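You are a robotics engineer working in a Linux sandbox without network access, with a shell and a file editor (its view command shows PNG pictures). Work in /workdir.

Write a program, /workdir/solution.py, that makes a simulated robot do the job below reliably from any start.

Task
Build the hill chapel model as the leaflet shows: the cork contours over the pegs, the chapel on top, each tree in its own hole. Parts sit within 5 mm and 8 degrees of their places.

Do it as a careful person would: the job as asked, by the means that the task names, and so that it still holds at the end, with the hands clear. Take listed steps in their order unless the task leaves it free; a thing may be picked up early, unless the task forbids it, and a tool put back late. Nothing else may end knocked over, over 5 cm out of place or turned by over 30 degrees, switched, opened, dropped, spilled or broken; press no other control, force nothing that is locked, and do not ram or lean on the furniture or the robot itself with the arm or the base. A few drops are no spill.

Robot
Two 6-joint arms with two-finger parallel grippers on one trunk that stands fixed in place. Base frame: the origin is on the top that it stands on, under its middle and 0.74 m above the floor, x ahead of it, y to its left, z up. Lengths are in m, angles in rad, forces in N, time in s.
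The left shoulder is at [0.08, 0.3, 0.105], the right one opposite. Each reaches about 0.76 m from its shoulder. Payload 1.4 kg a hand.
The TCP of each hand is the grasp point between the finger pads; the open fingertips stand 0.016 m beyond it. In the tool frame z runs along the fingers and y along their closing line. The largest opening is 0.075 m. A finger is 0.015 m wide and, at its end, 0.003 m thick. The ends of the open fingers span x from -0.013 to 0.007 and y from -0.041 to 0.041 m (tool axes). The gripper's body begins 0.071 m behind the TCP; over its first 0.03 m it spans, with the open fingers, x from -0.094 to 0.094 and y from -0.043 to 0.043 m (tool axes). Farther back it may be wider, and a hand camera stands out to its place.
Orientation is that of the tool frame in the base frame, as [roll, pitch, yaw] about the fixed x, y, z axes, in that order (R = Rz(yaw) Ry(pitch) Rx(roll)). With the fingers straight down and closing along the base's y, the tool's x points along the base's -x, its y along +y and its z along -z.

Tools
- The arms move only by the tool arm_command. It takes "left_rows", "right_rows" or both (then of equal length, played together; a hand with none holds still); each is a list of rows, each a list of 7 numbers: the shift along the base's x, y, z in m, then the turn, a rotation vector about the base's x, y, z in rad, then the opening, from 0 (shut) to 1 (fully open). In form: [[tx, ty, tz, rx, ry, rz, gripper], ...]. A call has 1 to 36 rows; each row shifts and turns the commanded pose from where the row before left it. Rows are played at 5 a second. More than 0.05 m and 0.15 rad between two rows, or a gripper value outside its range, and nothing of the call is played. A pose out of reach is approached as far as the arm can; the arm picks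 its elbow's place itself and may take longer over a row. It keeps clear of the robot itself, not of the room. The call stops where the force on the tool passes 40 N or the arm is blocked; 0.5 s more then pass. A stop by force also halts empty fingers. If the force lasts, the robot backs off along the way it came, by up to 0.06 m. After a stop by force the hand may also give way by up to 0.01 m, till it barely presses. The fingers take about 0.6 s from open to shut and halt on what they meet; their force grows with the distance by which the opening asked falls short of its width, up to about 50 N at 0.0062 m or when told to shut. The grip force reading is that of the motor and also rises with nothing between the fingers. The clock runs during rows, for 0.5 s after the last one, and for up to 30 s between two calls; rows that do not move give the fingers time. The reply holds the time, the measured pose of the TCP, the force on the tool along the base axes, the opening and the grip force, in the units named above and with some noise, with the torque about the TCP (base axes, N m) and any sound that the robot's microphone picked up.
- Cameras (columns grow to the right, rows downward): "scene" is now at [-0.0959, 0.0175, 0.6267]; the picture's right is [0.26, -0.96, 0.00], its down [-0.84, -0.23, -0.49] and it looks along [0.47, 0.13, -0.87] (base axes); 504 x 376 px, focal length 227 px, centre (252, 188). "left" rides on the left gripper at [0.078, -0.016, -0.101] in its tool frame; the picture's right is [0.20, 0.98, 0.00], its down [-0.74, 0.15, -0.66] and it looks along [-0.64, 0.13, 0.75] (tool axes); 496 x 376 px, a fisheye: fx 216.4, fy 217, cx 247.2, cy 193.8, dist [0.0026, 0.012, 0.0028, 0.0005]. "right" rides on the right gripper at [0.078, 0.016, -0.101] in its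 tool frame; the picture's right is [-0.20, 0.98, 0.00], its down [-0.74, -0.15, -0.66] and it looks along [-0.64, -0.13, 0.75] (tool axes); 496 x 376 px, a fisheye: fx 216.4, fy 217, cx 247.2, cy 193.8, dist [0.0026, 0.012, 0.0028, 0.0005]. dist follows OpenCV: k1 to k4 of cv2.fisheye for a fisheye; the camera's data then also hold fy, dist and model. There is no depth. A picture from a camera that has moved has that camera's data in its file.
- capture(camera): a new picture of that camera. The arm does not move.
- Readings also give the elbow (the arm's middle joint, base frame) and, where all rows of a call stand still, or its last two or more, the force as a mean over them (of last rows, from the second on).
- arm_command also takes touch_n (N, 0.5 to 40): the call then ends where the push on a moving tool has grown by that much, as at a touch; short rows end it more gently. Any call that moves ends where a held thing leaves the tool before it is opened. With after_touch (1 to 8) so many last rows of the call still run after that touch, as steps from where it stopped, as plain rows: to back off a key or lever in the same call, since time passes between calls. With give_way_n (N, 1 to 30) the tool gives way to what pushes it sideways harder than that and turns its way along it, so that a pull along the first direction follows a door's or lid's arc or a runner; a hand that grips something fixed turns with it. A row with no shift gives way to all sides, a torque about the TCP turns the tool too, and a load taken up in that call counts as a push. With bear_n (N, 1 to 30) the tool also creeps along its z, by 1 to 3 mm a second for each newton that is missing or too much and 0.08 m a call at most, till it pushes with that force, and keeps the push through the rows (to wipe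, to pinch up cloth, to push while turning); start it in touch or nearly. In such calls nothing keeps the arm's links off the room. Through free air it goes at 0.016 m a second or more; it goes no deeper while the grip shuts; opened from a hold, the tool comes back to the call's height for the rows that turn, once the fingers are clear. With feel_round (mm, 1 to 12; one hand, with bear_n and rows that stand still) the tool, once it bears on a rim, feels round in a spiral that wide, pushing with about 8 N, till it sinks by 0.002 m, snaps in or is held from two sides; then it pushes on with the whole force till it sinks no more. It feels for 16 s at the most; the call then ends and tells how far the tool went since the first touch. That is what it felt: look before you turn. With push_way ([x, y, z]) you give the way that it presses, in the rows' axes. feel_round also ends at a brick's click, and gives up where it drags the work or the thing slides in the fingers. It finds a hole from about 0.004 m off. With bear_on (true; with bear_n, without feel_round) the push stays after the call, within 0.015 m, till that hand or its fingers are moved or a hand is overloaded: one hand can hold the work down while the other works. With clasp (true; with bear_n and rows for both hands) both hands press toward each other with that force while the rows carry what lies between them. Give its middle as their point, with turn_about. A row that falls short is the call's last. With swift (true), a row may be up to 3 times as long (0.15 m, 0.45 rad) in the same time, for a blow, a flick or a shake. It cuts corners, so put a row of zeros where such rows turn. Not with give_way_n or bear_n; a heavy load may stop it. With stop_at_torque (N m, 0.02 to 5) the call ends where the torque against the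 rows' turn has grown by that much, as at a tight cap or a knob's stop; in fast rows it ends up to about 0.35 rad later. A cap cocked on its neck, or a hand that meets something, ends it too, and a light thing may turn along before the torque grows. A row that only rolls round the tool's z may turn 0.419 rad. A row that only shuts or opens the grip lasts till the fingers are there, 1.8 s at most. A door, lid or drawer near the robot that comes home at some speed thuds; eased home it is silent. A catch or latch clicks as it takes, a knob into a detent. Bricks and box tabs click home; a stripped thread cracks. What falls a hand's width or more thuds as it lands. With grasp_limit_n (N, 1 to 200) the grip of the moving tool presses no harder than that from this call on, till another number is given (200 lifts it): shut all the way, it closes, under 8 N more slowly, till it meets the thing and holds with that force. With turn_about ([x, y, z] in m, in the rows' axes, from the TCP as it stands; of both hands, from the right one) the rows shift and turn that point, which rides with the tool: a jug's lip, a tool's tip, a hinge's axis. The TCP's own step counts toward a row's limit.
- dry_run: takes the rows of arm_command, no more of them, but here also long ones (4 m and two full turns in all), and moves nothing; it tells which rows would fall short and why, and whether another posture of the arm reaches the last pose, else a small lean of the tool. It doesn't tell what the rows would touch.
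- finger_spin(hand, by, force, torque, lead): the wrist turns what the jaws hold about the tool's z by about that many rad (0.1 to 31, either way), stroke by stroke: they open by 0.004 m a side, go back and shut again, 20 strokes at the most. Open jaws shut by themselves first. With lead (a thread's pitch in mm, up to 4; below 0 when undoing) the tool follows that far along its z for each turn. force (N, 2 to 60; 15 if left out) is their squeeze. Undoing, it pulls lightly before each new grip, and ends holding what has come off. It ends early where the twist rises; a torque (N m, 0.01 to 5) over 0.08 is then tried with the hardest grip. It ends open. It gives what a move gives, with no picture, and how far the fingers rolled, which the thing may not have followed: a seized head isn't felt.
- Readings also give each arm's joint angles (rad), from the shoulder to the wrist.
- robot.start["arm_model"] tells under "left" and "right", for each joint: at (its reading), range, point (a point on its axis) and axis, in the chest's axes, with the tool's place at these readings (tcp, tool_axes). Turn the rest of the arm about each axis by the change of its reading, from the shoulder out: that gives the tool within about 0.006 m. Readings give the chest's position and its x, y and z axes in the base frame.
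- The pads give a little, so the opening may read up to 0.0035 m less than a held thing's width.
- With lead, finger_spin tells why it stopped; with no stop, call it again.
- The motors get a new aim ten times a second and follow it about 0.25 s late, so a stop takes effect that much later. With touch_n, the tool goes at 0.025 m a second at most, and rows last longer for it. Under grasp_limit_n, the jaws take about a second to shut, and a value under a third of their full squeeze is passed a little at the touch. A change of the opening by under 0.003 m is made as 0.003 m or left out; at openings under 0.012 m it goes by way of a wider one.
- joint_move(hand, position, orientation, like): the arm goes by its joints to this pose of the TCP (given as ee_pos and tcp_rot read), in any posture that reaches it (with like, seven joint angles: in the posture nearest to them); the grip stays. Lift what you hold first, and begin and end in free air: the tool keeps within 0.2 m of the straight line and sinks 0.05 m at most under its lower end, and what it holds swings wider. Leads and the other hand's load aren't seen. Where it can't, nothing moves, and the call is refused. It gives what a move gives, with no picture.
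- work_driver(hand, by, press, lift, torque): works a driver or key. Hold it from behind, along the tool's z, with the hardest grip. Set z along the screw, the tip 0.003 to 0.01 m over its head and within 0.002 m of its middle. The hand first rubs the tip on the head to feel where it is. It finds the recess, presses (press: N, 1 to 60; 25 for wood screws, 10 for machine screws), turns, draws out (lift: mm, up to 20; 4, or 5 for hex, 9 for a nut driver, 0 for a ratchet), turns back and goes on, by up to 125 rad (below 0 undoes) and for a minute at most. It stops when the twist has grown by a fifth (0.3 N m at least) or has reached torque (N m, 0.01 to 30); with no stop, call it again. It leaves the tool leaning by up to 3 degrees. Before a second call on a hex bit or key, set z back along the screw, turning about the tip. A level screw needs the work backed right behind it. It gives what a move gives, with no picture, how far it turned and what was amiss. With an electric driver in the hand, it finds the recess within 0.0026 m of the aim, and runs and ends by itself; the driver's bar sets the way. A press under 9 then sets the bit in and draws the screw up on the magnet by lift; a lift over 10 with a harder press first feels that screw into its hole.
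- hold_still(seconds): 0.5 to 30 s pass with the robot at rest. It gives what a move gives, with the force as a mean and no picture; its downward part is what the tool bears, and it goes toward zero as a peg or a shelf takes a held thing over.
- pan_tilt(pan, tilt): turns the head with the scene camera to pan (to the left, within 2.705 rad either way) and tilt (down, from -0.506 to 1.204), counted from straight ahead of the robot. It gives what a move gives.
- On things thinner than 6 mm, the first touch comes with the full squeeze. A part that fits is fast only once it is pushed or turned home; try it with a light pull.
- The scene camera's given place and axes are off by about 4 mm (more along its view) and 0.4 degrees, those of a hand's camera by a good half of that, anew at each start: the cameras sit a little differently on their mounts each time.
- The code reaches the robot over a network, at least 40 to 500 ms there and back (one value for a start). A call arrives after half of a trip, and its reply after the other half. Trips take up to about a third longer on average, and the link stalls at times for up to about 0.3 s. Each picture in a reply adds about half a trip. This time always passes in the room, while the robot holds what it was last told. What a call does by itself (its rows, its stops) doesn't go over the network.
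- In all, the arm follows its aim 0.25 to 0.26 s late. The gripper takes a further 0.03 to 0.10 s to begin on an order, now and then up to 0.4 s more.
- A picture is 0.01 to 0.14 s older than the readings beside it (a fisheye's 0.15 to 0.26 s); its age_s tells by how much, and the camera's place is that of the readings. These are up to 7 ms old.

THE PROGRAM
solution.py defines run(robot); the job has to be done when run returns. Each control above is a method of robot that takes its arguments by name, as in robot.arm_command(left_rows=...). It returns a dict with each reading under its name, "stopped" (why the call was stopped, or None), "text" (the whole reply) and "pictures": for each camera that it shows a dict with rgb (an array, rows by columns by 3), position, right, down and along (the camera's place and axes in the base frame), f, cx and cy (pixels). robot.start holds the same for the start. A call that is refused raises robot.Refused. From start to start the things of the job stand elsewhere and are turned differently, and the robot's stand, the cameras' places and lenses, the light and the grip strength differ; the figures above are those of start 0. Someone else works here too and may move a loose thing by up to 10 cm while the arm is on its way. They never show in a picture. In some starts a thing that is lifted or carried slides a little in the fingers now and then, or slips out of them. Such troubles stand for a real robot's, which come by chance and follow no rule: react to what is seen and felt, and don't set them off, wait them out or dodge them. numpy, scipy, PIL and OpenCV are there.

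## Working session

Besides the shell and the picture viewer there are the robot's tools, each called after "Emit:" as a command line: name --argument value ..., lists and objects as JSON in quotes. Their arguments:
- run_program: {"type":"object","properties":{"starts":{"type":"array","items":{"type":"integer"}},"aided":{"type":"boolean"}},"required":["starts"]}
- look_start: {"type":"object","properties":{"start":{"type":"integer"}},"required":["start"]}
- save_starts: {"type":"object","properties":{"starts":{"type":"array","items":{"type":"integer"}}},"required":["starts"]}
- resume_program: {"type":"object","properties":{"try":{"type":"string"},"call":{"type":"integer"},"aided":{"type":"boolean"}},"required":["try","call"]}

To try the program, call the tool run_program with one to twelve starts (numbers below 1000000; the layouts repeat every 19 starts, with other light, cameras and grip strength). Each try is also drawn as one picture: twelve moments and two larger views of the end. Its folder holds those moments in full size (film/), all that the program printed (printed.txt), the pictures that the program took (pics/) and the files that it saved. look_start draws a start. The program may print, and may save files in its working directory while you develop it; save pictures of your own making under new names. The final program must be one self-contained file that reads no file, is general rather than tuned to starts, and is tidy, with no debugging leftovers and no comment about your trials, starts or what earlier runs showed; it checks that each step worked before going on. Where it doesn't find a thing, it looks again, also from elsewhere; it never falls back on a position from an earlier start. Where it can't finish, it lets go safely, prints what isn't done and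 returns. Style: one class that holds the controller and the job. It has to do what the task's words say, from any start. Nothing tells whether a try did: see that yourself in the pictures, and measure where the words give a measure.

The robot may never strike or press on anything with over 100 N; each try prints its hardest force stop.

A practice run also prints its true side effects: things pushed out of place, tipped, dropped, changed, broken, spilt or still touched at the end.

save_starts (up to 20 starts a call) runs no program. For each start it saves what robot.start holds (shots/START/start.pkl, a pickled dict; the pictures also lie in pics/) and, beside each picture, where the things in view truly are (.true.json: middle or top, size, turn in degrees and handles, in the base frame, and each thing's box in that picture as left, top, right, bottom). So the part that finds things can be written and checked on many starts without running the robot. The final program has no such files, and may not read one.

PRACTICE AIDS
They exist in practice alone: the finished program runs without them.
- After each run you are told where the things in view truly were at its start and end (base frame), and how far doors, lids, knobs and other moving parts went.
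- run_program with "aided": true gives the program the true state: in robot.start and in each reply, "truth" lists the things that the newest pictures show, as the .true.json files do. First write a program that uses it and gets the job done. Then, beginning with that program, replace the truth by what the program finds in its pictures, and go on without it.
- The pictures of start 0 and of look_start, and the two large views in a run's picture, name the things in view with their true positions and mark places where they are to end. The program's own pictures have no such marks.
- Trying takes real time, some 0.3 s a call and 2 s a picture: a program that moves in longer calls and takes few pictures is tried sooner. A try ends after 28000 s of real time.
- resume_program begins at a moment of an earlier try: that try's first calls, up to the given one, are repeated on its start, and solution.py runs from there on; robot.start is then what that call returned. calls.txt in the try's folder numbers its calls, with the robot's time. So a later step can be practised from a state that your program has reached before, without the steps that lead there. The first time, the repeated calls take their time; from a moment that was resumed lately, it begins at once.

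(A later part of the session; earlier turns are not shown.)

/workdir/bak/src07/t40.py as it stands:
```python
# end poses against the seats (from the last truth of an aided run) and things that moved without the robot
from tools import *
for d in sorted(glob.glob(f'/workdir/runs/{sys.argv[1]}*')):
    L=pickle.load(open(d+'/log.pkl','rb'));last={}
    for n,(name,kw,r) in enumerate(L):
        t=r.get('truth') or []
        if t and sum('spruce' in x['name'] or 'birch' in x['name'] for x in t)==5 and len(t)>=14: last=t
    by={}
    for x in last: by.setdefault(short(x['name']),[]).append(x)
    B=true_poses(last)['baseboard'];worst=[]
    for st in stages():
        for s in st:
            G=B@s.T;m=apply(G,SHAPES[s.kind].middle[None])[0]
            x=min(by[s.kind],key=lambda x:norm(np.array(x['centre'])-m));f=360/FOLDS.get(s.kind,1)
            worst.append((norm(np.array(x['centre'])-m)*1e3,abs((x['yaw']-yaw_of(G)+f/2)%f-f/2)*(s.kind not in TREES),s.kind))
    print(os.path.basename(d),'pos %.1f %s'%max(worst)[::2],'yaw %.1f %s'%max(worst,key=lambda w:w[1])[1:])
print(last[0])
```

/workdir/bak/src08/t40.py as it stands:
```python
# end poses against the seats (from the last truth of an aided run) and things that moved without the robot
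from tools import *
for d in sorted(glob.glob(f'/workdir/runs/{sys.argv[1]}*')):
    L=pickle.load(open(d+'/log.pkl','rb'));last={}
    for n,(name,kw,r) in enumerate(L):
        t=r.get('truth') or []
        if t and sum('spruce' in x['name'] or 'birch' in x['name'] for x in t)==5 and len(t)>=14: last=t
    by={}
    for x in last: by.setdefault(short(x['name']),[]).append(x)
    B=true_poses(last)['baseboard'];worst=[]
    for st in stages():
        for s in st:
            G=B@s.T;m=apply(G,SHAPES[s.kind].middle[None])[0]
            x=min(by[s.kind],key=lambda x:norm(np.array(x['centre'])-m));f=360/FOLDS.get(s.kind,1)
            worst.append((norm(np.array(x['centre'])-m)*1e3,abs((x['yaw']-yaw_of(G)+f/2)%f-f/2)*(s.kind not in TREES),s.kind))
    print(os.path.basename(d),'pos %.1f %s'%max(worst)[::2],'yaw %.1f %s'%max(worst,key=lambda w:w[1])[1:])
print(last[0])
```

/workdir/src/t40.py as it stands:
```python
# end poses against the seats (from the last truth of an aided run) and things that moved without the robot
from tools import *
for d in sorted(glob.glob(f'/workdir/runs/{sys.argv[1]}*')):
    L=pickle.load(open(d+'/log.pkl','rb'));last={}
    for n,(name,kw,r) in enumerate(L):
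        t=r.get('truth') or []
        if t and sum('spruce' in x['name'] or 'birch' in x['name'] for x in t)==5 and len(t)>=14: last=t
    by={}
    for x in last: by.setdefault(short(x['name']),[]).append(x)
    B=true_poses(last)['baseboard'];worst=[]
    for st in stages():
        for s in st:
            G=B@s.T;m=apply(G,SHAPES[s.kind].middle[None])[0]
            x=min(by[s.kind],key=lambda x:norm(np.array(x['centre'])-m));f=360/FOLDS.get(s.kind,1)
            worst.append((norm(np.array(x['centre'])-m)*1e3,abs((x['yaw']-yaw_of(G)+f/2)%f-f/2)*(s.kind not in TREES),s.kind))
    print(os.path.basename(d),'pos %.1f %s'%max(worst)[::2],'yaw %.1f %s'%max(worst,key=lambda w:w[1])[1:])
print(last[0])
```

Emit:
run_program --starts '[147,153,133,135,136,137,138,139,140,141,142,143]' --aided true

```text
start 147: the program ran to its end; ended at 995 s after 509 calls; force stops 0; side effects: none; picture: runs/026_start147/film.png
truly, at the start (base frame, m): hill model baseboard middle [0.461, -0.104, 0.046], turned 0.0 degrees; largest cork contour middle [0.773, -0.087, 0.005], turned 1.0 degrees; large cork contour middle [0.187, 0.006, 0.005], turned 37.0 degrees; medium cork contour middle [0.194, -0.188, 0.005], turned 0.0 degrees; small cork contour middle [0.72, -0.303, 0.005], turned 8.0 degrees; smallest cork contour middle [0.183, -0.296, 0.005], turned 12.0 degrees; model chapel nave middle [0.368, -0.303, 0.022], turned -7.0 degrees; model chapel tower middle [0.585, -0.303, 0.033], turned 4.0 degrees; model chapel spire middle [0.624, -0.178, 0.025], turned 8.0 degrees; model spruce middle [0.356, -0.235, 0.036], turned 0.0 degrees; model spruce middle [0.45, -0.235, 0.036], turned 0.0 degrees; model spruce middle [0.497, -0.235, 0.036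], turned 0.0 degrees; model birch middle [0.403, -0.235, 0.029], turned 0.0 degrees; model birch middle [0.544, -0.235, 0.029], turned 0.0 degrees; hill chapel leaflet middle [0.724, 0.195, 0.133], turned -11.0 degrees
truly, at the end (base frame, m): hill model baseboard middle [0.461, -0.104, 0.046], turned 0.0 degrees; largest cork contour middle [0.466, -0.107, 0.035], turned 0.0 degrees; large cork contour middle [0.456, -0.1, 0.045], turned 0.0 degrees; medium cork contour middle [0.447, -0.094, 0.055], turned 0.0 degrees; small cork contour middle [0.44, -0.09, 0.065], turned 0.0 degrees; smallest cork contour middle [0.435, -0.086, 0.075], turned 0.0 degrees; model chapel nave middle [0.449, -0.086, 0.102], turned 0.0 degrees; model chapel tower middle [0.401, -0.086, 0.113], turned 0.0 degrees; model chapel spire middle [0.4, -0.085, 0.163], turned 0.0 degrees; model spruce middle [0.536, -0.073, 0.072], turned 45.0 degrees; model spruce middle [0.512, -0.136, 0.072], turned 11.0 degrees; model spruce middle [0.562, -0.111, 0.062], turned 15.0 degrees; model birch middle [0.471, -0.17, 0.055], turned 30.0 degrees; model birch middle [0.405, -0.147, 0.065], turned 74.0 degrees
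The model is built.
wall 2254 sim 995 cpu 223 calls 509

start 153: the program ran to its end; ended at 1095 s after 594 calls; force stops 0; side effects: none; picture: runs/026_start153/film.png
truly, at the start (base frame, m): hill model baseboard middle [0.474, -0.081, 0.046], turned 3.0 degrees; largest cork contour middle [0.762, -0.079, 0.005], turned -5.0 degrees; large cork contour middle [0.216, -0.03, 0.005], turned -13.0 degrees; medium cork contour middle [0.193, -0.202, 0.005], turned 1.0 degrees; small cork contour middle [0.743, -0.236, 0.005], turned 3.0 degrees; smallest cork contour middle [0.233, -0.311, 0.005], turned 2.0 degrees; model chapel nave middle [0.352, -0.302, 0.022], turned 7.0 degrees; model chapel tower middle [0.433, -0.306, 0.033], turned -5.0 degrees; model chapel spire middle [0.611, -0.229, 0.025], turned 1.0 degrees; model spruce middle [0.356, -0.235, 0.036], turned 0.0 degrees; model spruce middle [0.45, -0.235, 0.036], turned 0.0 degrees; model spruce middle [0.497, -0.235, 0.036], turned 0.0 degrees; model birch middle [0.403, -0.235, 0.029], turned 0.0 degrees; model birch middle [0.544, -0.235, 0.029], turned 0.0 degrees; hill chapel leaflet middle [0.557, 0.231, 0.133], turned -20.0 degrees; masking tape middle [-0.11, 0.31, 0.013], turned 0.0 degrees
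truly, at the end (base frame, m): hill model baseboard middle [0.474, -0.081, 0.046], turned 3.0 degrees; largest cork contour middle [0.479, -0.084, 0.035], turned 3.0 degrees; large cork contour middle [0.469, -0.078, 0.045], turned 4.0 degrees; medium cork contour middle [0.46, -0.072, 0.055], turned 4.0 degrees; small cork contour middle [0.453, -0.068, 0.065], turned 3.0 degrees; smallest cork contour middle [0.448, -0.065, 0.075], turned 3.0 degrees; model chapel nave middle [0.462, -0.064, 0.102], turned 3.0 degrees; model chapel tower middle [0.413, -0.067, 0.113], turned 4.0 degrees; model chapel spire middle [0.414, -0.066, 0.163], turned 5.0 degrees; model spruce middle [0.547, -0.046, 0.072], turned 79.0 degrees; model spruce middle [0.527, -0.11, 0.072], turned 18.0 degrees; model spruce middle [0.576, -0.082, 0.062], turned 19.0 degrees; model birch middle [0.489, -0.148, 0.055], turned 18.0 degrees; model birch middle [0.422, -0.128, 0.065], turned 19.0 degrees; hill chapel leaflet middle [0.557, 0.231, 0.133], turned -20.0 degrees
The model is built.
wall 2552 sim 1095 cpu 350 calls 594

start 133: the program ran to its end; ended at 658 s after 372 calls; force stops 0; side effects: none; picture: runs/026_start133/film.png
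truly, at the start (base frame, m): hill model baseboard middle [0.408, 0.264, 0.046], turned 41.0 degrees; largest cork contour middle [0.561, 0.481, 0.005], turned 46.0 degrees; large cork contour middle [0.155, 0.138, 0.005], turned 42.0 degrees; medium cork contour middle [0.255, -0.006, 0.005], turned 34.0 degrees; small cork contour middle [0.644, 0.345, 0.005], turned 53.0 degrees; smallest cork contour middle [0.308, -0.129, 0.005], turned 34.0 degrees; model chapel nave middle [0.481, 0.061, 0.022], turned 44.0 degrees; model chapel tower middle [0.572, 0.124, 0.033], turned 53.0 degrees; model chapel spire middle [0.632, 0.188, 0.025], turned 21.0 degrees; model spruce middle [0.418, 0.086, 0.036], turned 45.0 degrees; model spruce middle [0.484, 0.152, 0.036], turned 45.0 degrees; model spruce middle [0.518, 0.185, 0.036], turned 45.0 degrees; model birch middle [0.451, 0.119, 0.029], turned 45.0 degrees; model birch middle [0.551, 0.219, 0.029], turned 45.0 degrees; hill chapel leaflet middle [0.293, 0.569, 0.133], turned 31.0 degrees
truly, at the end (base frame, m): hill model baseboard middle [0.408, 0.264, 0.046], turned 41.0 degrees; largest cork contour middle [0.414, 0.265, 0.035], turned 41.0 degrees; large cork contour middle [0.401, 0.264, 0.045], turned 41.0 degrees; medium cork contour middle [0.391, 0.262, 0.055], turned 41.0 degrees; small cork contour middle [0.382, 0.262, 0.065], turned 41.0 degrees; smallest cork contour middle [0.377, 0.261, 0.075], turned 41.0 degrees; model chapel nave middle [0.387, 0.27, 0.102], turned 41.0 degrees; model chapel tower middle [0.351, 0.239, 0.113], turned 42.0 degrees; model chapel spire middle [0.351, 0.239, 0.163], turned 41.0 degrees; model spruce middle [0.444, 0.337, 0.072], turned 73.0 degrees; model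 spruce middle [0.467, 0.273, 0.072], turned 23.0 degrees; model spruce middle [0.489, 0.326, 0.062], turned 42.0 degrees; model birch middle [0.395, 0.195, 0.065], turned 40.0 degrees; model birch middle [0.46, 0.222, 0.055], turned 56.0 degrees; hill chapel leaflet middle [0.293, 0.569, 0.133], turned 31.0 degrees
The model is built.
wall 1520 sim 658 cpu 115 calls 372

start 135: the program ran to its end; ended at 679 s after 364 calls; force stops 1, the hardest at 40 N; side effects: none; picture: runs/026_start135/film.png
truly, at the start (base frame, m): hill model baseboard middle [0.376, 0.259, 0.046], turned 55.0 degrees; largest cork contour middle [0.578, 0.471, 0.005], turned 54.0 degrees; large cork contour middle [0.119, 0.108, 0.005], turned 44.0 degrees; medium cork contour middle [0.252, 0.035, 0.005], turned 35.0 degrees; small cork contour middle [0.686, 0.317, 0.005], turned 76.0 degrees; smallest cork contour middle [0.391, -0.031, 0.005], turned 57.0 degrees; model chapel nave middle [0.505, 0.045, 0.022], turned 43.0 degrees; model chapel tower middle [0.552, 0.128, 0.033], turned 37.0 degrees; model chapel spire middle [0.63, 0.186, 0.025], turned 67.0 degrees; model spruce middle [0.418, 0.086, 0.036], turned 45.0 degrees; model spruce middle [0.484, 0.152, 0.036], turned 45.0 degrees; model spruce middle [0.518, 0.185, 0.036], turned 45.0 degrees; model birch middle [0.451, 0.119, 0.029], turned 45.0 degrees; model birch middle [0.551, 0.219, 0.029], turned 45.0 degrees; hill chapel leaflet middle [0.274, 0.599, 0.133], turned 22.0 degrees
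truly, at the end (base frame, m): hill model baseboard middle [0.376, 0.259, 0.046], turned 55.0 degrees; largest cork contour middle [0.381, 0.26, 0.035], turned 55.0 degrees; large cork contour middle [0.37, 0.257, 0.045], turned 55.0 degrees; medium cork contour middle [0.36, 0.252, 0.055], turned 55.0 degrees; small cork contour middle [0.353, 0.249, 0.065], turned 55.0 degrees; smallest cork contour middle [0.347, 0.248, 0.075], turned 55.0 degrees; model chapel nave middle [0.355, 0.259, 0.102], turned 56.0 degrees; model chapel tower middle [0.327, 0.22, 0.113], turned 55.0 degrees; model chapel spire middle [0.327, 0.22, 0.163], turned 55.0 degrees; model spruce middle [0.431, 0.281, 0.072], turned 85.0 degrees; model spruce middle [0.438, 0.339, 0.062], turned 101.0 degrees; model spruce middle [0.394, 0.337, 0.072], turned 130.0 degrees; model birch middle [0.379, 0.188, 0.065], turned 40.0 degrees; model birch middle [0.438, 0.229, 0.055], turned 71.0 degrees; hill chapel leaflet middle [0.274, 0.599, 0.133], turned 22.0 degrees
The model is built.
wall 1437 sim 679 cpu 99 calls 364

start 136: the program ran to its end; ended at 721 s after 367 calls; force stops 0; side effects: none; picture: runs/026_start136/film.png
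truly, at the start (base frame, m): hill model baseboard middle [0.413, 0.263, 0.046], turned 51.0 degrees; largest cork contour middle [0.613, 0.492, 0.005], turned 40.0 degrees; large cork contour middle [0.147, 0.134, 0.005], turned 77.0 degrees; medium cork contour middle [0.234, -0.048, 0.005], turned 48.0 degrees; small cork contour middle [0.666, 0.265, 0.005], turned 35.0 degrees; smallest cork contour middle [0.33, -0.121, 0.005], turned 45.0 degrees; model chapel nave middle [0.449, 0.021, 0.022], turned 36.0 degrees; model chapel tower middle [0.503, 0.065, 0.033], turned 37.0 degrees; model chapel spire middle [0.587, 0.143, 0.025], turned 55.0 degrees; model spruce middle [0.418, 0.086, 0.036], turned 45.0 degrees; model spruce middle [0.484, 0.152, 0.036], turned 45.0 degrees; model spruce middle [0.518, 0.185, 0.036], turned 45.0 degrees; model birch middle [0.451, 0.119, 0.029], turned 45.0 degrees; model birch middle [0.551, 0.219, 0.029], turned 45.0 degrees; hill chapel leaflet middle [0.384, 0.622, 0.133], turned 34.0 degrees
truly, at the end (base frame, m): hill model baseboard middle [0.413, 0.263, 0.046], turned 51.0 degrees; largest cork contour middle [0.419, 0.264, 0.035], turned 51.0 degrees; large cork contour middle [0.407, 0.261, 0.045], turned 51.0 degrees; medium cork contour middle [0.397, 0.257, 0.055], turned 51.0 degrees; small cork contour middle [0.388, 0.255, 0.065], turned 51.0 degrees; smallest cork contour middle [0.383, 0.254, 0.075], turned 51.0 degrees; model chapel nave middle [0.392, 0.265, 0.102], turned 51.0 degrees; model chapel tower middle [0.361, 0.227, 0.113], turned 51.0 degrees; model chapel spire middle [0.361, 0.227, 0.163], turned 51.0 degrees; model spruce middle [0.436, 0.339, 0.072], turned 81.0 degrees; model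 spruce middle [0.482, 0.337, 0.062], turned 66.0 degrees; model spruce middle [0.47, 0.282, 0.072], turned 6.0 degrees; model birch middle [0.412, 0.191, 0.065], turned 36.0 degrees; model birch middle [0.473, 0.229, 0.055], turned 66.0 degrees; hill chapel leaflet middle [0.384, 0.622, 0.133], turned 34.0 degrees
The model is built.
wall 1537 sim 720 cpu 112 calls 367

start 137: the program ran to its end; ended at 740 s after 374 calls; force stops 0; side effects: none; picture: runs/026_start137/film.png
truly, at the start (base frame, m): hill model baseboard middle [0.395, 0.273, 0.046], turned 57.0 degrees; largest cork contour middle [0.576, 0.527, 0.005], turned 31.0 degrees; large cork contour middle [0.182, 0.118, 0.005], turned 40.0 degrees; medium cork contour middle [0.257, -0.02, 0.005], turned 39.0 degrees; small cork contour middle [0.72, 0.343, 0.005], turned 52.0 degrees; smallest cork contour middle [0.339, -0.113, 0.005], turned 43.0 degrees; model chapel nave middle [0.469, 0.041, 0.022], turned 20.0 degrees; model chapel tower middle [0.554, 0.135, 0.033], turned 42.0 degrees; model chapel spire middle [0.65, 0.173, 0.025], turned 45.0 degrees; model spruce middle [0.418, 0.086, 0.036], turned 45.0 degrees; model spruce middle [0.484, 0.152, 0.036], turned 45.0 degrees; model spruce middle [0.518, 0.185, 0.036], turned 45.0 degrees; model birch middle [0.451, 0.119, 0.029], turned 45.0 degrees; model birch middle [0.551, 0.219, 0.029], turned 45.0 degrees; hill chapel leaflet middle [0.351, 0.636, 0.133], turned 39.0 degrees
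truly, at the end (base frame, m): hill model baseboard middle [0.395, 0.273, 0.046], turned 57.0 degrees; largest cork contour middle [0.4, 0.275, 0.035], turned 57.0 degrees; large cork contour middle [0.389, 0.271, 0.045], turned 57.0 degrees; medium cork contour middle [0.379, 0.266, 0.055], turned 57.0 degrees; small cork contour middle [0.371, 0.263, 0.065], turned 57.0 degrees; smallest cork contour middle [0.366, 0.261, 0.075], turned 57.0 degrees; model chapel nave middle [0.373, 0.272, 0.102], turned 57.0 degrees; model chapel tower middle [0.347, 0.232, 0.113], turned 57.0 degrees; model chapel spire middle [0.347, 0.233, 0.163], turned 56.0 degrees; model spruce middle [0.449, 0.298, 0.072], turned 88.0 degrees; model spruce middle [0.409, 0.352, 0.072], turned 146.0 degrees; model spruce middle [0.455, 0.354, 0.062], turned 102.0 degrees; model birch middle [0.401, 0.203, 0.065], turned 42.0 degrees; model birch middle [0.457, 0.245, 0.055], turned 72.0 degrees; hill chapel leaflet middle [0.351, 0.636, 0.133], turned 39.0 degrees
The model is built.
wall 1637 sim 740 cpu 108 calls 374

start 138: the program ran to its end; ended at 796 s after 371 calls; force stops 0; side effects: none; picture: runs/026_start138/film.png
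truly, at the start (base frame, m): hill model baseboard middle [0.405, 0.243, 0.046], turned 43.0 degrees; largest cork contour middle [0.581, 0.496, 0.005], turned 38.0 degrees; large cork contour middle [0.133, 0.119, 0.005], turned 43.0 degrees; medium cork contour middle [0.25, 0.005, 0.005], turned 51.0 degrees; small cork contour middle [0.714, 0.374, 0.005], turned 71.0 degrees; smallest cork contour middle [0.336, -0.096, 0.005], turned 58.0 degrees; model chapel nave middle [0.441, -0.015, 0.022], turned 54.0 degrees; model chapel tower middle [0.646, 0.201, 0.033], turned 38.0 degrees; model chapel spire middle [0.542, 0.145, 0.025], turned 81.0 degrees; model spruce middle [0.418, 0.086, 0.036], turned 45.0 degrees; model spruce middle [0.484, 0.152, 0.036], turned 45.0 degrees; model spruce middle [0.518, 0.185, 0.036], turned 45.0 degrees; model birch middle [0.451, 0.119, 0.029], turned 45.0 degrees; model birch middle [0.551, 0.219, 0.029], turned 45.0 degrees; hill chapel leaflet middle [0.353, 0.589, 0.133], turned 43.0 degrees
truly, at the end (base frame, m): hill model baseboard middle [0.405, 0.243, 0.046], turned 43.0 degrees; largest cork contour middle [0.41, 0.244, 0.035], turned 43.0 degrees; large cork contour middle [0.399, 0.242, 0.045], turned 43.0 degrees; medium cork contour middle [0.388, 0.24, 0.055], turned 43.0 degrees; small cork contour middle [0.38, 0.239, 0.065], turned 43.0 degrees; smallest cork contour middle [0.375, 0.239, 0.075], turned 43.0 degrees; model chapel nave middle [0.384, 0.248, 0.102], turned 43.0 degrees; model chapel tower middle [0.349, 0.215, 0.113], turned 43.0 degrees; model chapel spire middle [0.349, 0.215, 0.163], turned 43.0 degrees; model spruce middle [0.484, 0.307, 0.062], turned 73.0 degrees; model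 spruce middle [0.438, 0.316, 0.072], turned 104.0 degrees; model spruce middle [0.464, 0.254, 0.072], turned -4.0 degrees; model birch middle [0.394, 0.173, 0.065], turned 27.0 degrees; model birch middle [0.459, 0.201, 0.055], turned 58.0 degrees; hill chapel leaflet middle [0.353, 0.589, 0.133], turned 43.0 degrees
The model is built.
wall 1635 sim 795 cpu 101 calls 371

start 139: the program ran to its end; ended at 585 s after 343 calls; force stops 0; side effects: none; picture: runs/026_start139/film.png
truly, at the start (base frame, m): hill model baseboard middle [0.373, 0.251, 0.046], turned 48.0 degrees; largest cork contour middle [0.606, 0.522, 0.005], turned 69.0 degrees; large cork contour middle [0.134, 0.128, 0.005], turned 34.0 degrees; medium cork contour middle [0.252, -0.009, 0.005], turned 49.0 degrees; small cork contour middle [0.704, 0.318, 0.005], turned 57.0 degrees; smallest cork contour middle [0.32, -0.131, 0.005], turned 43.0 degrees; model chapel nave middle [0.509, 0.05, 0.022], turned 28.0 degrees; model chapel tower middle [0.545, 0.118, 0.033], turned 26.0 degrees; model chapel spire middle [0.615, 0.229, 0.025], turned 39.0 degrees; model spruce middle [0.418, 0.086, 0.036], turned 45.0 degrees; model spruce middle [0.484, 0.152, 0.036], turned 45.0 degrees; model spruce middle [0.518, 0.185, 0.036], turned 45.0 degrees; model birch middle [0.451, 0.119, 0.029], turned 45.0 degrees; model birch middle [0.551, 0.219, 0.029], turned 45.0 degrees; hill chapel leaflet middle [0.234, 0.587, 0.133], turned 31.0 degrees
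truly, at the end (base frame, m): hill model baseboard middle [0.373, 0.251, 0.046], turned 48.0 degrees; largest cork contour middle [0.379, 0.251, 0.035], turned 48.0 degrees; large cork contour middle [0.367, 0.25, 0.045], turned 49.0 degrees; medium cork contour middle [0.357, 0.247, 0.055], turned 49.0 degrees; small cork contour middle [0.349, 0.245, 0.065], turned 48.0 degrees; smallest cork contour middle [0.343, 0.244, 0.075], turned 49.0 degrees; model chapel nave middle [0.352, 0.254, 0.102], turned 49.0 degrees; model chapel tower middle [0.32, 0.218, 0.113], turned 48.0 degrees; model chapel spire middle [0.32, 0.218, 0.163], turned 48.0 degrees; model spruce middle [0.431, 0.268, 0.072], turned 65.0 degrees; model spruce middle [0.4, 0.327, 0.072], turned 154.0 degrees; model spruce middle [0.446, 0.322, 0.062], turned 60.0 degrees; model birch middle [0.369, 0.18, 0.065], turned 33.0 degrees; model birch middle [0.431, 0.213, 0.055], turned 63.0 degrees; hill chapel leaflet middle [0.234, 0.587, 0.133], turned 31.0 degrees
The model is built.
wall 1315 sim 585 cpu 95 calls 343

start 140: the program ran to its end; ended at 607 s after 323 calls; force stops 0; side effects: none; picture: runs/026_start140/film.png
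truly, at the start (base frame, m): hill model baseboard middle [0.405, 0.256, 0.046], turned 43.0 degrees; largest cork contour middle [0.601, 0.522, 0.005], turned 34.0 degrees; large cork contour middle [0.182, 0.104, 0.005], turned 50.0 degrees; medium cork contour middle [0.262, -0.022, 0.005], turned 41.0 degrees; small cork contour middle [0.674, 0.309, 0.005], turned 73.0 degrees; smallest cork contour middle [0.377, -0.07, 0.005], turned 39.0 degrees; model chapel nave middle [0.472, 0.03, 0.022], turned 27.0 degrees; model chapel tower middle [0.562, 0.135, 0.033], turned 61.0 degrees; model chapel spire middle [0.619, 0.15, 0.025], turned 26.0 degrees; model spruce middle [0.418, 0.086, 0.036], turned 45.0 degrees; model spruce middle [0.484, 0.152, 0.036], turned 45.0 degrees; model spruce middle [0.518, 0.185, 0.036], turned 45.0 degrees; model birch middle [0.451, 0.119, 0.029], turned 45.0 degrees; model birch middle [0.551, 0.219, 0.029], turned 45.0 degrees; hill chapel leaflet middle [0.344, 0.65, 0.133], turned 26.0 degrees
truly, at the end (base frame, m): hill model baseboard middle [0.405, 0.256, 0.046], turned 43.0 degrees; largest cork contour middle [0.411, 0.256, 0.035], turned 43.0 degrees; large cork contour middle [0.399, 0.255, 0.045], turned 43.0 degrees; medium cork contour middle [0.388, 0.254, 0.055], turned 43.0 degrees; small cork contour middle [0.38, 0.252, 0.065], turned 43.0 degrees; smallest cork contour middle [0.374, 0.252, 0.075], turned 43.0 degrees; model chapel nave middle [0.384, 0.261, 0.102], turned 43.0 degrees; model chapel tower middle [0.349, 0.228, 0.113], turned 42.0 degrees; model chapel spire middle [0.349, 0.228, 0.163], turned 43.0 degrees; model spruce middle [0.484, 0.32, 0.062], turned 118.0 degrees; model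 spruce middle [0.438, 0.329, 0.072], turned 118.0 degrees; model spruce middle [0.464, 0.267, 0.072], turned 12.0 degrees; model birch middle [0.395, 0.186, 0.065], turned 43.0 degrees; model birch middle [0.459, 0.214, 0.055], turned 58.0 degrees
The model is built.
wall 1362 sim 607 cpu 98 calls 323

start 141: the program ran to its end; ended at 641 s after 325 calls; force stops 0; side effects: none; picture: runs/026_start141/film.png
truly, at the start (base frame, m): hill model baseboard middle [0.395, 0.254, 0.046], turned 38.0 degrees; largest cork contour middle [0.576, 0.465, 0.005], turned 45.0 degrees; large cork contour middle [0.159, 0.128, 0.005], turned 52.0 degrees; medium cork contour middle [0.253, 0.006, 0.005], turned 48.0 degrees; small cork contour middle [0.681, 0.306, 0.005], turned 52.0 degrees; smallest cork contour middle [0.334, -0.082, 0.005], turned 39.0 degrees; model chapel nave middle [0.431, -0.015, 0.022], turned 82.0 degrees; model chapel tower middle [0.466, 0.056, 0.033], turned 71.0 degrees; model chapel spire middle [0.582, 0.12, 0.025], turned 69.0 degrees; model spruce middle [0.418, 0.086, 0.036], turned 45.0 degrees; model spruce middle [0.484, 0.152, 0.036], turned 45.0 degrees; model spruce middle [0.518, 0.185, 0.036], turned 45.0 degrees; model birch middle [0.451, 0.119, 0.029], turned 45.0 degrees; model birch middle [0.551, 0.219, 0.029], turned 45.0 degrees; hill chapel leaflet middle [0.395, 0.643, 0.133], turned 31.0 degrees
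truly, at the end (base frame, m): hill model baseboard middle [0.395, 0.254, 0.046], turned 38.0 degrees; largest cork contour middle [0.4, 0.254, 0.035], turned 39.0 degrees; large cork contour middle [0.388, 0.253, 0.045], turned 38.0 degrees; medium cork contour middle [0.378, 0.253, 0.055], turned 38.0 degrees; small cork contour middle [0.369, 0.252, 0.065], turned 38.0 degrees; smallest cork contour middle [0.364, 0.252, 0.075], turned 38.0 degrees; model chapel nave middle [0.374, 0.26, 0.102], turned 38.0 degrees; model chapel tower middle [0.337, 0.231, 0.113], turned 38.0 degrees; model chapel spire middle [0.336, 0.231, 0.163], turned 39.0 degrees; model spruce middle [0.478, 0.312, 0.062], turned 114.0 degrees; model spruce middle [0.434, 0.322, 0.072], turned 114.0 degrees; model spruce middle [0.454, 0.26, 0.072], turned 22.0 degrees; model birch middle [0.378, 0.185, 0.065], turned 23.0 degrees; model birch middle [0.445, 0.208, 0.055], turned 53.0 degrees
The model is built.
wall 1389 sim 641 cpu 98 calls 325

start 142: the program ran to its end; ended at 680 s after 351 calls; force stops 0; side effects: none; picture: runs/026_start142/film.png
truly, at the start (base frame, m): hill model baseboard middle [0.403, 0.28, 0.046], turned 46.0 degrees; largest cork contour middle [0.587, 0.528, 0.005], turned 36.0 degrees; large cork contour middle [0.151, 0.145, 0.005], turned 29.0 degrees; medium cork contour middle [0.272, 0.025, 0.005], turned 40.0 degrees; small cork contour middle [0.703, 0.294, 0.005], turned 48.0 degrees; smallest cork contour middle [0.325, -0.104, 0.005], turned 64.0 degrees; model chapel nave middle [0.501, 0.051, 0.022], turned 15.0 degrees; model chapel tower middle [0.572, 0.265, 0.033], turned 59.0 degrees; model chapel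 spire middle [0.587, 0.146, 0.025], turned 46.0 degrees; model spruce middle [0.418, 0.086, 0.036], turned 45.0 degrees; model spruce middle [0.484, 0.152, 0.036], turned 45.0 degrees; model spruce middle [0.518, 0.185, 0.036], turned 45.0 degrees; model birch middle [0.451, 0.119, 0.029], turned 45.0 degrees; model birch middle [0.551, 0.219, 0.029], turned 45.0 degrees; hill chapel leaflet middle [0.306, 0.605, 0.133], turned 44.0 degrees
truly, at the end (base frame, m): hill model baseboard middle [0.403, 0.28, 0.046], turned 46.0 degrees; largest cork contour middle [0.409, 0.281, 0.035], turned 46.0 degrees; large cork contour middle [0.397, 0.279, 0.045], turned 46.0 degrees; medium cork contour middle [0.387, 0.277, 0.055], turned 46.0 degrees; small cork contour middle [0.378, 0.275, 0.065], turned 47.0 degrees; smallest cork contour middle [0.373, 0.274, 0.075], turned 47.0 degrees; model chapel nave middle [0.382, 0.284, 0.102], turned 47.0 degrees; model chapel tower middle [0.348, 0.249, 0.113], turned 46.0 degrees; model chapel spire middle [0.348, 0.249, 0.163], turned 46.0 degrees; model spruce middle [0.461, 0.295, 0.072], turned 76.0 degrees; model spruce middle [0.476, 0.348, 0.062], turned 122.0 degrees; model spruce middle [0.433, 0.355, 0.072], turned 122.0 degrees; model birch middle [0.395, 0.209, 0.065], turned 31.0 degrees; model birch middle [0.46, 0.241, 0.055], turned 62.0 degrees; hill chapel leaflet middle [0.306, 0.605, 0.133], turned 44.0 degrees
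The model is built.
wall 1528 sim 680 cpu 105 calls 351

start 143: the program ran to its end; ended at 625 s after 362 calls; force stops 0; side effects: none; picture: runs/026_start143/film.png
truly, at the start (base frame, m): hill model baseboard middle [0.367, 0.253, 0.046], turned 51.0 degrees; largest cork contour middle [0.556, 0.443, 0.005], turned 45.0 degrees; large cork contour middle [0.156, 0.095, 0.005], turned 34.0 degrees; medium cork contour middle [0.283, 0.008, 0.005], turned 44.0 degrees; small cork contour middle [0.688, 0.299, 0.005], turned 64.0 degrees; smallest cork contour middle [0.346, -0.077, 0.005], turned 46.0 degrees; model chapel nave middle [0.438, -0.012, 0.022], turned 43.0 degrees; model chapel tower middle [0.508, 0.075, 0.033], turned 39.0 degrees; model chapel spire middle [0.564, 0.101, 0.025], turned 37.0 degrees; model spruce middle [0.418, 0.086, 0.036], turned 45.0 degrees; model spruce middle [0.484, 0.152, 0.036], turned 45.0 degrees; model spruce middle [0.518, 0.185, 0.036], turned 45.0 degrees; model birch middle [0.451, 0.119, 0.029], turned 45.0 degrees; model birch middle [0.551, 0.219, 0.029], turned 45.0 degrees; hill chapel leaflet middle [0.368, 0.624, 0.133], turned 38.0 degrees
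truly, at the end (base frame, m): hill model baseboard middle [0.367, 0.253, 0.046], turned 51.0 degrees; largest cork contour middle [0.373, 0.254, 0.035], turned 51.0 degrees; large cork contour middle [0.361, 0.252, 0.045], turned 51.0 degrees; medium cork contour middle [0.351, 0.249, 0.055], turned 51.0 degrees; small cork contour middle [0.343, 0.246, 0.065], turned 51.0 degrees; smallest cork contour middle [0.338, 0.245, 0.075], turned 51.0 degrees; model chapel nave middle [0.346, 0.255, 0.102], turned 51.0 degrees; model chapel tower middle [0.316, 0.218, 0.113], turned 51.0 degrees; model chapel spire middle [0.316, 0.218, 0.163], turned 51.0 degrees; model spruce middle [0.424, 0.272, 0.072], turned 81.0 degrees; model spruce middle [0.391, 0.331, 0.072], turned 156.0 degrees; model spruce middle [0.437, 0.327, 0.062], turned 96.0 degrees; model birch middle [0.365, 0.183, 0.065], turned 36.0 degrees; model birch middle [0.426, 0.218, 0.055], turned 66.0 degrees; hill chapel leaflet middle [0.368, 0.624, 0.133], turned 38.0 degrees
The model is built.
wall 1397 sim 625 cpu 103 calls 362
```

```bash
cd /workdir/src; export OMP_NUM_THREADS=1; python3 ev.py 026 700; sed -i 's/for st in stages():/for st in stages(None):/' t40.py; python3 t40.py 026 2>&1 | cut -c1-200; grep -n -B14 -A10 STOPPED ../runs/026_start135/log.txt | cut -c1-220
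```

```text
026_start133 [medium] 65:SLIP 65:find 74:SLIP 74:find [smallest] 120:relay smallest 123:LOST smallest 123:approach! 123:find [birch 1] 371:let_go 372:let_go
026_start135 [small] 74:relay small [smallest] 120:upd(-9 7 3 -0 -2 -1) [nave] 153:STOP the force on the tool passed its limit a 153:reach_in! [birch 1] 363:let_go 364:let_go
026_start136 [large] 34:LOST large 34:reach_in! 37:find [small] 95:drag 98:find [smallest] 127:relay smallest 130:upd(16 -6 2 0 4 5) [birch 1] 366:let_go 367:let_go
026_start137 [large] 40:SLIP 40:find [small] 92:relay small [smallest] 146:relay smallest [birch 1] 373:let_go 374:let_go
026_start138 [small] 78:relay small [smallest] 119:upd(18 -3 7 -2 5 2) [spire] 209:relay spire 221:relay spire [birch 1] 370:let_go 371:let_go
026_start139 [small] 77:relay small [smallest] 118:relay smallest 121:upd(10 -2 1 1 2 -1) [birch 1] 342:let_go 343:let_go
026_start140 [largest] 13:LOST largest 13:reach_in! 16:find [birch 1] 322:let_go 323:let_go
026_start141 [medium] 65:upd(3 -1 6 6 13 -2) [smallest] 105:relay smallest [birch 1] 324:let_go 325:let_go
026_start142 [small] 89:drag 92:find [smallest] 119:relay smallest 122:upd(-12 6 2 1 -3 -2) [birch 1] 350:let_go 351:let_go
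026_start143 [small] 94:relay small [smallest] 138:upd(2 -11 8 -0 2 2) 144:carry! 144:carry! 144:set_aside [birch 1] 361:let_go 362:let_go
026_start147 [largest] 9:relay spire 33:drag 36:find 38:relay small 60:drag 63:find 72:drag 75:find 84:drag 87:find 96:drag 99:find 107:drag 110:find 119:drag 122:find 129:drag 132:find 141:drag 144:find [medium] 199:upd(-11 -2 -2 -1 -2 -2) 201:LOST medium 201:reach_in! 204:find [smallest] 260:relay smallest [birch 2] 508:let_go 508:let_go
026_start153 [largest] 9:relay small 25:relay spire 48:drag 51:find 72:drag 75:find [medium] 125:relay medium [smallest] 190:relay smallest [nave] 229:LOST rack 251:find [tower] 255:LOST rack 276:find [spruce 3] 304:LOST rack 304:reach_in! 307:find 311:LOST rack 311:approach! 311:find 315:LOST rack 315:approach! 315:find 319:LOST rack 319:approach! 319:find 323:LOST rack 323:approach! 323:find 327:LOST rack 327:approach! 327:find 331:LOST rack 331:approach! 331:find 335:LOST rack 335:approach! 335:find 339:LOST rack 339:approach! 339:find 343:LOST rack 343:approach! 343:find 347:LOST rack 347:approach! 347:find 351:LOST rack 351:approach! 351:find 355:LOST rack 355:approach! 355:find 359:LOST rack 359:ap
026_start133 pos 1.9 birch yaw 1.0 tower
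026_start135 pos 1.7 spruce yaw 1.0 nave
026_start136 pos 1.4 birch yaw 0.0 largest
026_start137 pos 0.9 spruce yaw 1.0 spire
026_start138 pos 1.1 smallest yaw 0.0 largest
026_start139 pos 1.5 birch yaw 1.0 large
026_start140 pos 1.6 birch yaw 1.0 tower
026_start141 pos 2.3 spruce yaw 1.0 largest
026_start142 pos 2.1 spruce yaw 1.0 small
026_start143 pos 1.3 smallest yaw 0.0 largest
026_start147 pos 1.7 birch yaw 0.0 largest
026_start153 pos 2.0 birch yaw 2.0 spire
{'name': 'hill model baseboard', 'centre': [0.474, -0.081, 0.046], 'size': [0.25, 0.176, 0.092], 'yaw': 3.0, 'tilt': 0, 'foot_top_z': [0.0, 0.092]}
185-142   266       shove 4 -1.2 -0.6 -10.0 -0.7 0.4 0.1 F [-1.  0.  4.]
186-143   266       look 0.77 small 55/123 smallest 67/134 spruce 2 25/44 | upd 0.3 -0.0 -0.2 0.1 -0.0 -0.1 | off -0.2 -0.5 0.8 -0.6 0.2 0.3
187-145   271     glide 1.0 -1.0 4.8 0.4 -0.3 -0.2 F [3. 5. 1.] open 61.6
188-146   271     look 0.84 small 49/87 smallest 100/108 | upd 3.7 0.5 3.0 0.0 -0.0 -0.2 | off 0.1 -0.5 0.4 -0.1 -0.2 -0.1
189-146   271 mount nave nave at (0.025, 0.000)
190-146   271   plan nave left at [-4.9  0.  21.6] z [ 0.3  0.  -0.9] hard 1.6 spot None
191-146   271   approach left nave
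192-147   280     travel right True [  0.5 -17.2  64.2  85.9   0.    0. ] err [17.6 -1.5 -7.6 -5.2 -9.7  9.3]
193-148   285     travel left True [-33.   53.5  37.2  83.2  18.5 -74.3] err [  6.2  16.1 -44.3  15.5  -9.4   9.2]
194-149   285     look 0.84 spruce 1 21/45 nave 123/130 | upd -0.2 1.0 1.1 -0.2 -0.0 -0.1
195-149   285   reach_in left nave
196-150   288     glide 2.7 -3.7 6.9 -1.1 -0.9 -0.2 F [-3.  1.  1.] open 52.9
197-151   288     look 0.89 nave 134/145 | upd -1.0 1.2 0.7 -0.2 0.0 -0.1
198-152   290     settle 2.5 -5.3 7.4 -1.2 -1.0 -0.3 => -0.1 -0.8 2.7 0.1 -0.3 0.2 n 1 F [ 2. -1.  1.]
199:153   291     STOPPED stopped in row 4 (left hand): the force on the tool passed its limit at 40 N (the readings are from after the stop); the commanded pose is now the measured one
200-153   291     glide -0.4 -0.2 -2.0 0.4 0.4 0.2 F [1. 0. 1.] open 52.9
201-153   291   reach_in -> False
202-155   295   glide 0.2 3.9 -0.8 0.3 0.5 0.4 F [ 6. -3.  1.] open 52.9
203-156   295   look 0.88 nave 121/129 | upd 0.3 5.0 -0.4 0.0 -0.1 0.3
204-156   295   plan nave right at [-6.5  0.  18.6] z [ 0.8  0.  -0.6] hard 1.0 spot None
205-156   295   approach right nave
206-157   301     travel left True [ -0.5 -17.2  64.2  85.9   0.    0. ] err [ 15.1   0.9  -2.6  -2.7 -11.7   2.9]
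207-158   306     travel right True [37.2 26.  94.1  8.2  4.7 -3.9] err [ -4.5  16.7 -35.9  14.7  -2.2   3.4]
208-159   306     look 0.93 nave 139/143 | upd 0.5 -0.6 0.1 0.1 0.1 -0.0
209-159   306   reach_in right nave
```

```bash
cd /workdir/src; python3 ev.py 026_start153 5000; grep -n 'rack' ../runs/026_start153/log.txt | cut -c1-200 | head -70
```

```text
026_start153 [largest] 9:relay small 25:relay spire 48:drag 51:find 72:drag 75:find [medium] 125:relay medium [smallest] 190:relay smallest [nave] 229:LOST rack 251:find [tower] 255:LOST rack 276:find [spruce 3] 304:LOST rack 304:reach_in! 307:find 311:LOST rack 311:approach! 311:find 315:LOST rack 315:approach! 315:find 319:LOST rack 319:approach! 319:find 323:LOST rack 323:approach! 323:find 327:LOST rack 327:approach! 327:find 331:LOST rack 331:approach! 331:find 335:LOST rack 335:approach! 335:find 339:LOST rack 339:approach! 339:find 343:LOST rack 343:approach! 343:find 347:LOST rack 347:approach! 347:find 351:LOST rack 351:approach! 351:find 355:LOST rack 355:approach! 355:find 359:LOST rack 359:approach! 359:find 363:LOST rack 363:approach! 363:find 367:LOST rack 367:approach! [spruce 2] 367:find 371:LOST rack 371:approach! 371:find 375:LOST rack 375:approach! 375:find 379:LOST rack 379:approach! 379:find 383:LOST rack 383:approach! 383:find 387:LOST rack 387:approach! 387:find 391:LOST rack 391:approach! 391:find 395:LOST rack 395:approach! 395:find 399:LOST rack 399:approach! 399:find 403:LOST rack 403:approach! 403:find 407:LOST rack 407:approach! 407:find 411:LOST rack 411:approach! 411:find 415:LOST rack 415:approach! 415:find 419:LOST rack 419:approach! 419:find 423:LOST rack 423:approach! 423:find 427:LOST rack 427:approach! 427:find 431:LOST rack 431:approach! [spruce 3] 431:find [birch 1] 491:LOST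 rack [spruce 1] 497:find 499:NOPLAN [birch 2] 564:LOST rack 564:approach! 564:find 593:let_go 593:let_go
9:  3     6   search rack 451.4 -230.2 0.0 0.0 0.0 0.3  [1 1 0 0 0 1] 2s
122: 81   232     look 0.85 baseboard 27/67 largest 322/329 rack 36/67 | upd -0.4 1.1 0.2 -0.1 0.0 -0.1
202:146   342     look 0.88 medium 315/319 rack 33/64 | upd -0.8 0.6 -0.2 -0.1 -0.1 -0.2
211:151   351       look 0.82 medium 282/320 rack 55/159 | upd -0.1 -0.3 -0.4 -0.1 0.2 0.2
214:153   355       look 0.84 medium 265/310 rack 69/183 | upd 0.1 0.0 -0.0 0.0 -0.0 -0.0 | off -1.1 1.3 48.5 -0.1 0.0 0.2
216:156   359       look 0.83 medium 242/305 rack 69/180 | upd 0.0 -0.0 -0.0 -0.0 0.0 -0.0 | off 1.4 0.1 47.0 -0.7 -0.2 -0.5
220:161   365       look 0.81 medium 202/294 rack 64/182 | upd 0.1 -0.0 -0.0 0.0 0.0 -0.1 | off -0.9 0.0 28.2 -0.4 -0.1 0.1
223:165   372     look 0.84 medium 114/117 rack 56/155 | upd 2.2 -0.0 4.4 0.0 -0.0 -0.2 | off -0.4 -0.2 0.7 -0.0 -0.1 0.0
240:174   390       look 0.84 small 225/259 rack 49/144 | upd 0.4 -0.4 0.1 -0.0 0.0 -0.3
243:176   394       look 0.81 small 184/241 rack 55/155 | upd -0.0 -0.0 -0.0 -0.1 -0.0 0.0 | off -0.8 0.6 39.1 0.1 0.0 -0.0
245:179   398       look 0.80 small 171/244 rack 51/160 | upd 0.1 -0.0 -0.0 -0.0 -0.0 -0.0 | off -0.4 -0.0 36.1 -0.1 0.3 -0.2
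249:186   407       look 0.76 small 123/219 rack 55/159 | upd 0.1 -0.0 -0.1 -0.0 0.1 -0.2 | off -0.3 -0.4 14.2 -0.3 0.4 0.1
252:190   413     look 0.85 small 113/134 rack 49/142 | upd -1.0 0.2 -0.3 0.4 0.2 -0.0 | off 0.2 -0.1 0.6 -0.4 0.3 -0.3
269:199   435       look 0.88 smallest 203/229 rack 61/132 | upd -0.2 -0.5 -0.6 -0.0 -0.2 -0.4
279:206   448     look 0.90 smallest 175/182 rack 40/73 | upd -1.7 0.8 0.8 0.1 -0.1 0.3
291:215   463       look 0.87 smallest 187/194 rack 51/139 | upd -2.6 -0.4 -0.1 0.1 -0.5 -0.6
294:217   467       look 0.84 smallest 150/179 rack 49/147 | upd -0.1 -0.0 0.1 -0.1 -0.0 0.1 | off 0.8 1.9 30.1 0.4 -0.1 0.0
296:220   471       look 0.85 smallest 145/179 rack 46/151 | upd -0.0 -0.0 0.1 -0.0 -0.0 0.0 | off 0.5 -0.2 24.7 -0.4 0.3 -0.2
300:223   474       look 0.85 smallest 130/179 rack 50/148 | upd 0.2 0.0 -0.2 -0.0 0.1 -0.1 | off -0.3 -0.4 10.9 0.2 -0.5 0.2
303:227   481     look 0.86 smallest 70/72 rack 48/140 | upd -0.5 -0.1 0.3 0.0 -0.1 -0.0 | off 0.2 0.1 0.5 0.0 -0.0 0.0
308:229   490     look 0.92 nave 143/159 LOST rack | upd -1.4 -0.1 0.0 -0.1 -0.2 -0.0
332:251   522   find rack
335:253   522     search rack 451.0 -231.0 0.0 0.0 0.0 0.4  [1 1 0 0 0 1] 2s
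340:255   530     look 0.92 tower 115/128 LOST rack | upd -1.2 0.5 0.0 -0.1 -0.1 0.0
364:276   561   find rack
367:278   561     search rack 451.4 -231.0 0.0 0.0 0.0 0.5  [1 1 0 0 0 1] 2s
384:287   582       look 0.86 rack 50/132 spire 76/79 nave 26/47 | upd -0.5 -0.5 -0.1 0.6 -1.8 0.1
387:289   586       look 0.83 rack 47/143 spire 73/79 nave 11/34 | upd -0.2 -0.1 0.0 0.3 -0.6 0.2 | off -0.0 -0.1 12.1 -0.3 -0.6 -0.3
389:290   586       look 0.83 rack 46/143 spire 74/79 nave 11/34 | upd -0.1 -0.0 -0.0 0.1 -0.2 0.1 | off -0.0 -0.2 12.3 -0.3 -0.8 -0.4
393:297   596       look 0.83 rack 43/140 spire 75/78 nave 7/35 | upd 0.7 0.1 -0.3 0.0 0.7 -0.1 | off 0.3 0.4 1.7 0.3 -0.2 -0.0
395:300   600     look 0.88 rack 51/133 spire 72/80 nave 12/29 | upd -0.5 0.8 -0.2 -0.5 0.2 -0.7 | off 0.0 0.6 0.6 0.1 0.2 0.8
400:302   610     look 0.87 rack 17/61 spruce 3 38/39 | upd -0.2 -0.4 -0.3 -0.0 0.0 0.1
403:304   613     look 0.90 LOST rack | upd -0.2 0.4 -0.0 -0.1 -0.0 0.1
407:307   617   find rack
410:309   617     search rack 451.2 -231.4 0.0 0.0 0.0 0.3  [1 1 0 0 0 1] 2s
414:311   625     look 0.93 LOST rack | upd -0.4 0.6 -0.2 -0.1 -0.1 -0.0
416:311   625   find rack
419:313   625     search rack 451.3 -231.1 0.0 0.0 0.0 0.2  [1 1 0 0 0 1] 2s
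423:315   632     look 0.94 LOST rack | upd -0.1 0.2 -0.0 -0.0 -0.0 -0.0
425:315   632   find rack
428:317   632     search rack 451.3 -231.2 0.0 0.0 0.0 0.2  [1 1 0 0 0 1] 3s
432:319   638     look 0.94 LOST rack | upd -0.0 0.1 0.0 -0.0 -0.0 0.0
434:319   638   find rack
437:321   638     search rack 451.3 -231.2 0.0 0.0 0.0 0.2  [1 1 0 0 0 1] 2s
441:323   644     look 0.94 LOST rack | upd 0.3 -0.2 0.2 0.0 0.0 0.0
443:323   644   find rack
446:325   644     search rack 451.5 -231.2 0.0 0.0 0.0 0.2  [1 1 0 0 0 1] 2s
450:327   651     look 0.94 LOST rack | upd -0.0 0.2 0.1 -0.0 -0.0 -0.0
452:327   651   find rack
455:329   651     search rack 451.3 -231.1 0.0 0.0 0.0 0.2  [1 1 0 0 0 1] 3s
459:331   658     look 0.94 LOST rack | upd -0.4 0.4 -0.1 -0.1 -0.0 -0.0
461:331   658   find rack
464:333   658     search rack 451.5 -231.2 0.0 0.0 0.0 0.2  [1 1 0 0 0 1] 2s
468:335   664     look 0.94 LOST rack | upd 0.1 0.2 0.0 -0.0 0.0 -0.0
470:335   664   find rack
473:337   664     search rack 451.4 -231.2 0.0 0.0 0.0 0.1  [1 1 0 0 0 1] 2s
477:339   670     look 0.95 LOST rack | upd -0.1 0.2 0.0 -0.0 -0.0 -0.0
479:339   670   find rack
482:341   670     search rack 451.4 -231.2 0.0 0.0 0.0 0.1  [1 1 0 0 0 1] 2s
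486:343   676     look 0.94 LOST rack | upd -0.2 0.4 -0.0 -0.1 -0.0 -0.0
488:343   676   find rack
491:345   676     search rack 451.5 -231.1 0.0 0.0 0.0 0.1  [1 1 0 0 0 1] 2s
495:347   682     look 0.95 LOST rack | upd -0.2 0.0 0.1 -0.0 -0.0 -0.0
497:347   682   find rack
500:349   682     search rack 451.5 -231.1 0.0 0.0 0.0 0.2  [1 1 0 0 0 1] 2s
504:351   688     look 0.94 LOST rack | upd 0.0 0.3 -0.0 -0.0 0.0 -0.0
506:351   688   find rack
509:353   688     search rack 451.6 -231.2 0.0 0.0 0.0 0.2  [1 1 0 0 0 1] 2s
513:355   695     look 0.94 LOST rack | upd 0.2 0.1 0.0 -0.0 0.0 -0.0
515:355   695   find rack
```

```bash
cd /workdir/src; cat m.py; python3 m.py c47 2 0.8 026_start153 229 304 311 315
```

```text
import sys,glob,cv2
sys.path.insert(0,'/workdir/dev')
from mont import mont
# usage: m.py out cols scale run n n n [run n n]
out,cols,scale=sys.argv[1],int(sys.argv[2]),float(sys.argv[3]);ims=[];crop=None
for a in sys.argv[4:]:
    if ',' in a: crop=list(map(int,a.split(',')))
    elif '_' in a or '/' in a: run=a if '/' in a else '/workdir/runs/'+a
    else:
        im=cv2.imread('%s/fit%03d.jpg'%(run,int(a)))
        if crop: im=im[crop[1]:crop[3],crop[0]:crop[2]]
        im=cv2.resize(im,None,fx=scale,fy=scale,interpolation=cv2.INTER_AREA if scale<1 else cv2.INTER_CUBIC);cv2.putText(im,a,(5,20),0,.7,(255,255,255),2);ims.append(im)
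mont(ims,cols,1,f'/workdir/v/{out}.png')
```

```bash
cd /workdir/src; python3 m.py c47 2 0.8 026_start153 176 223 302 311
```

```text
(no output)
```

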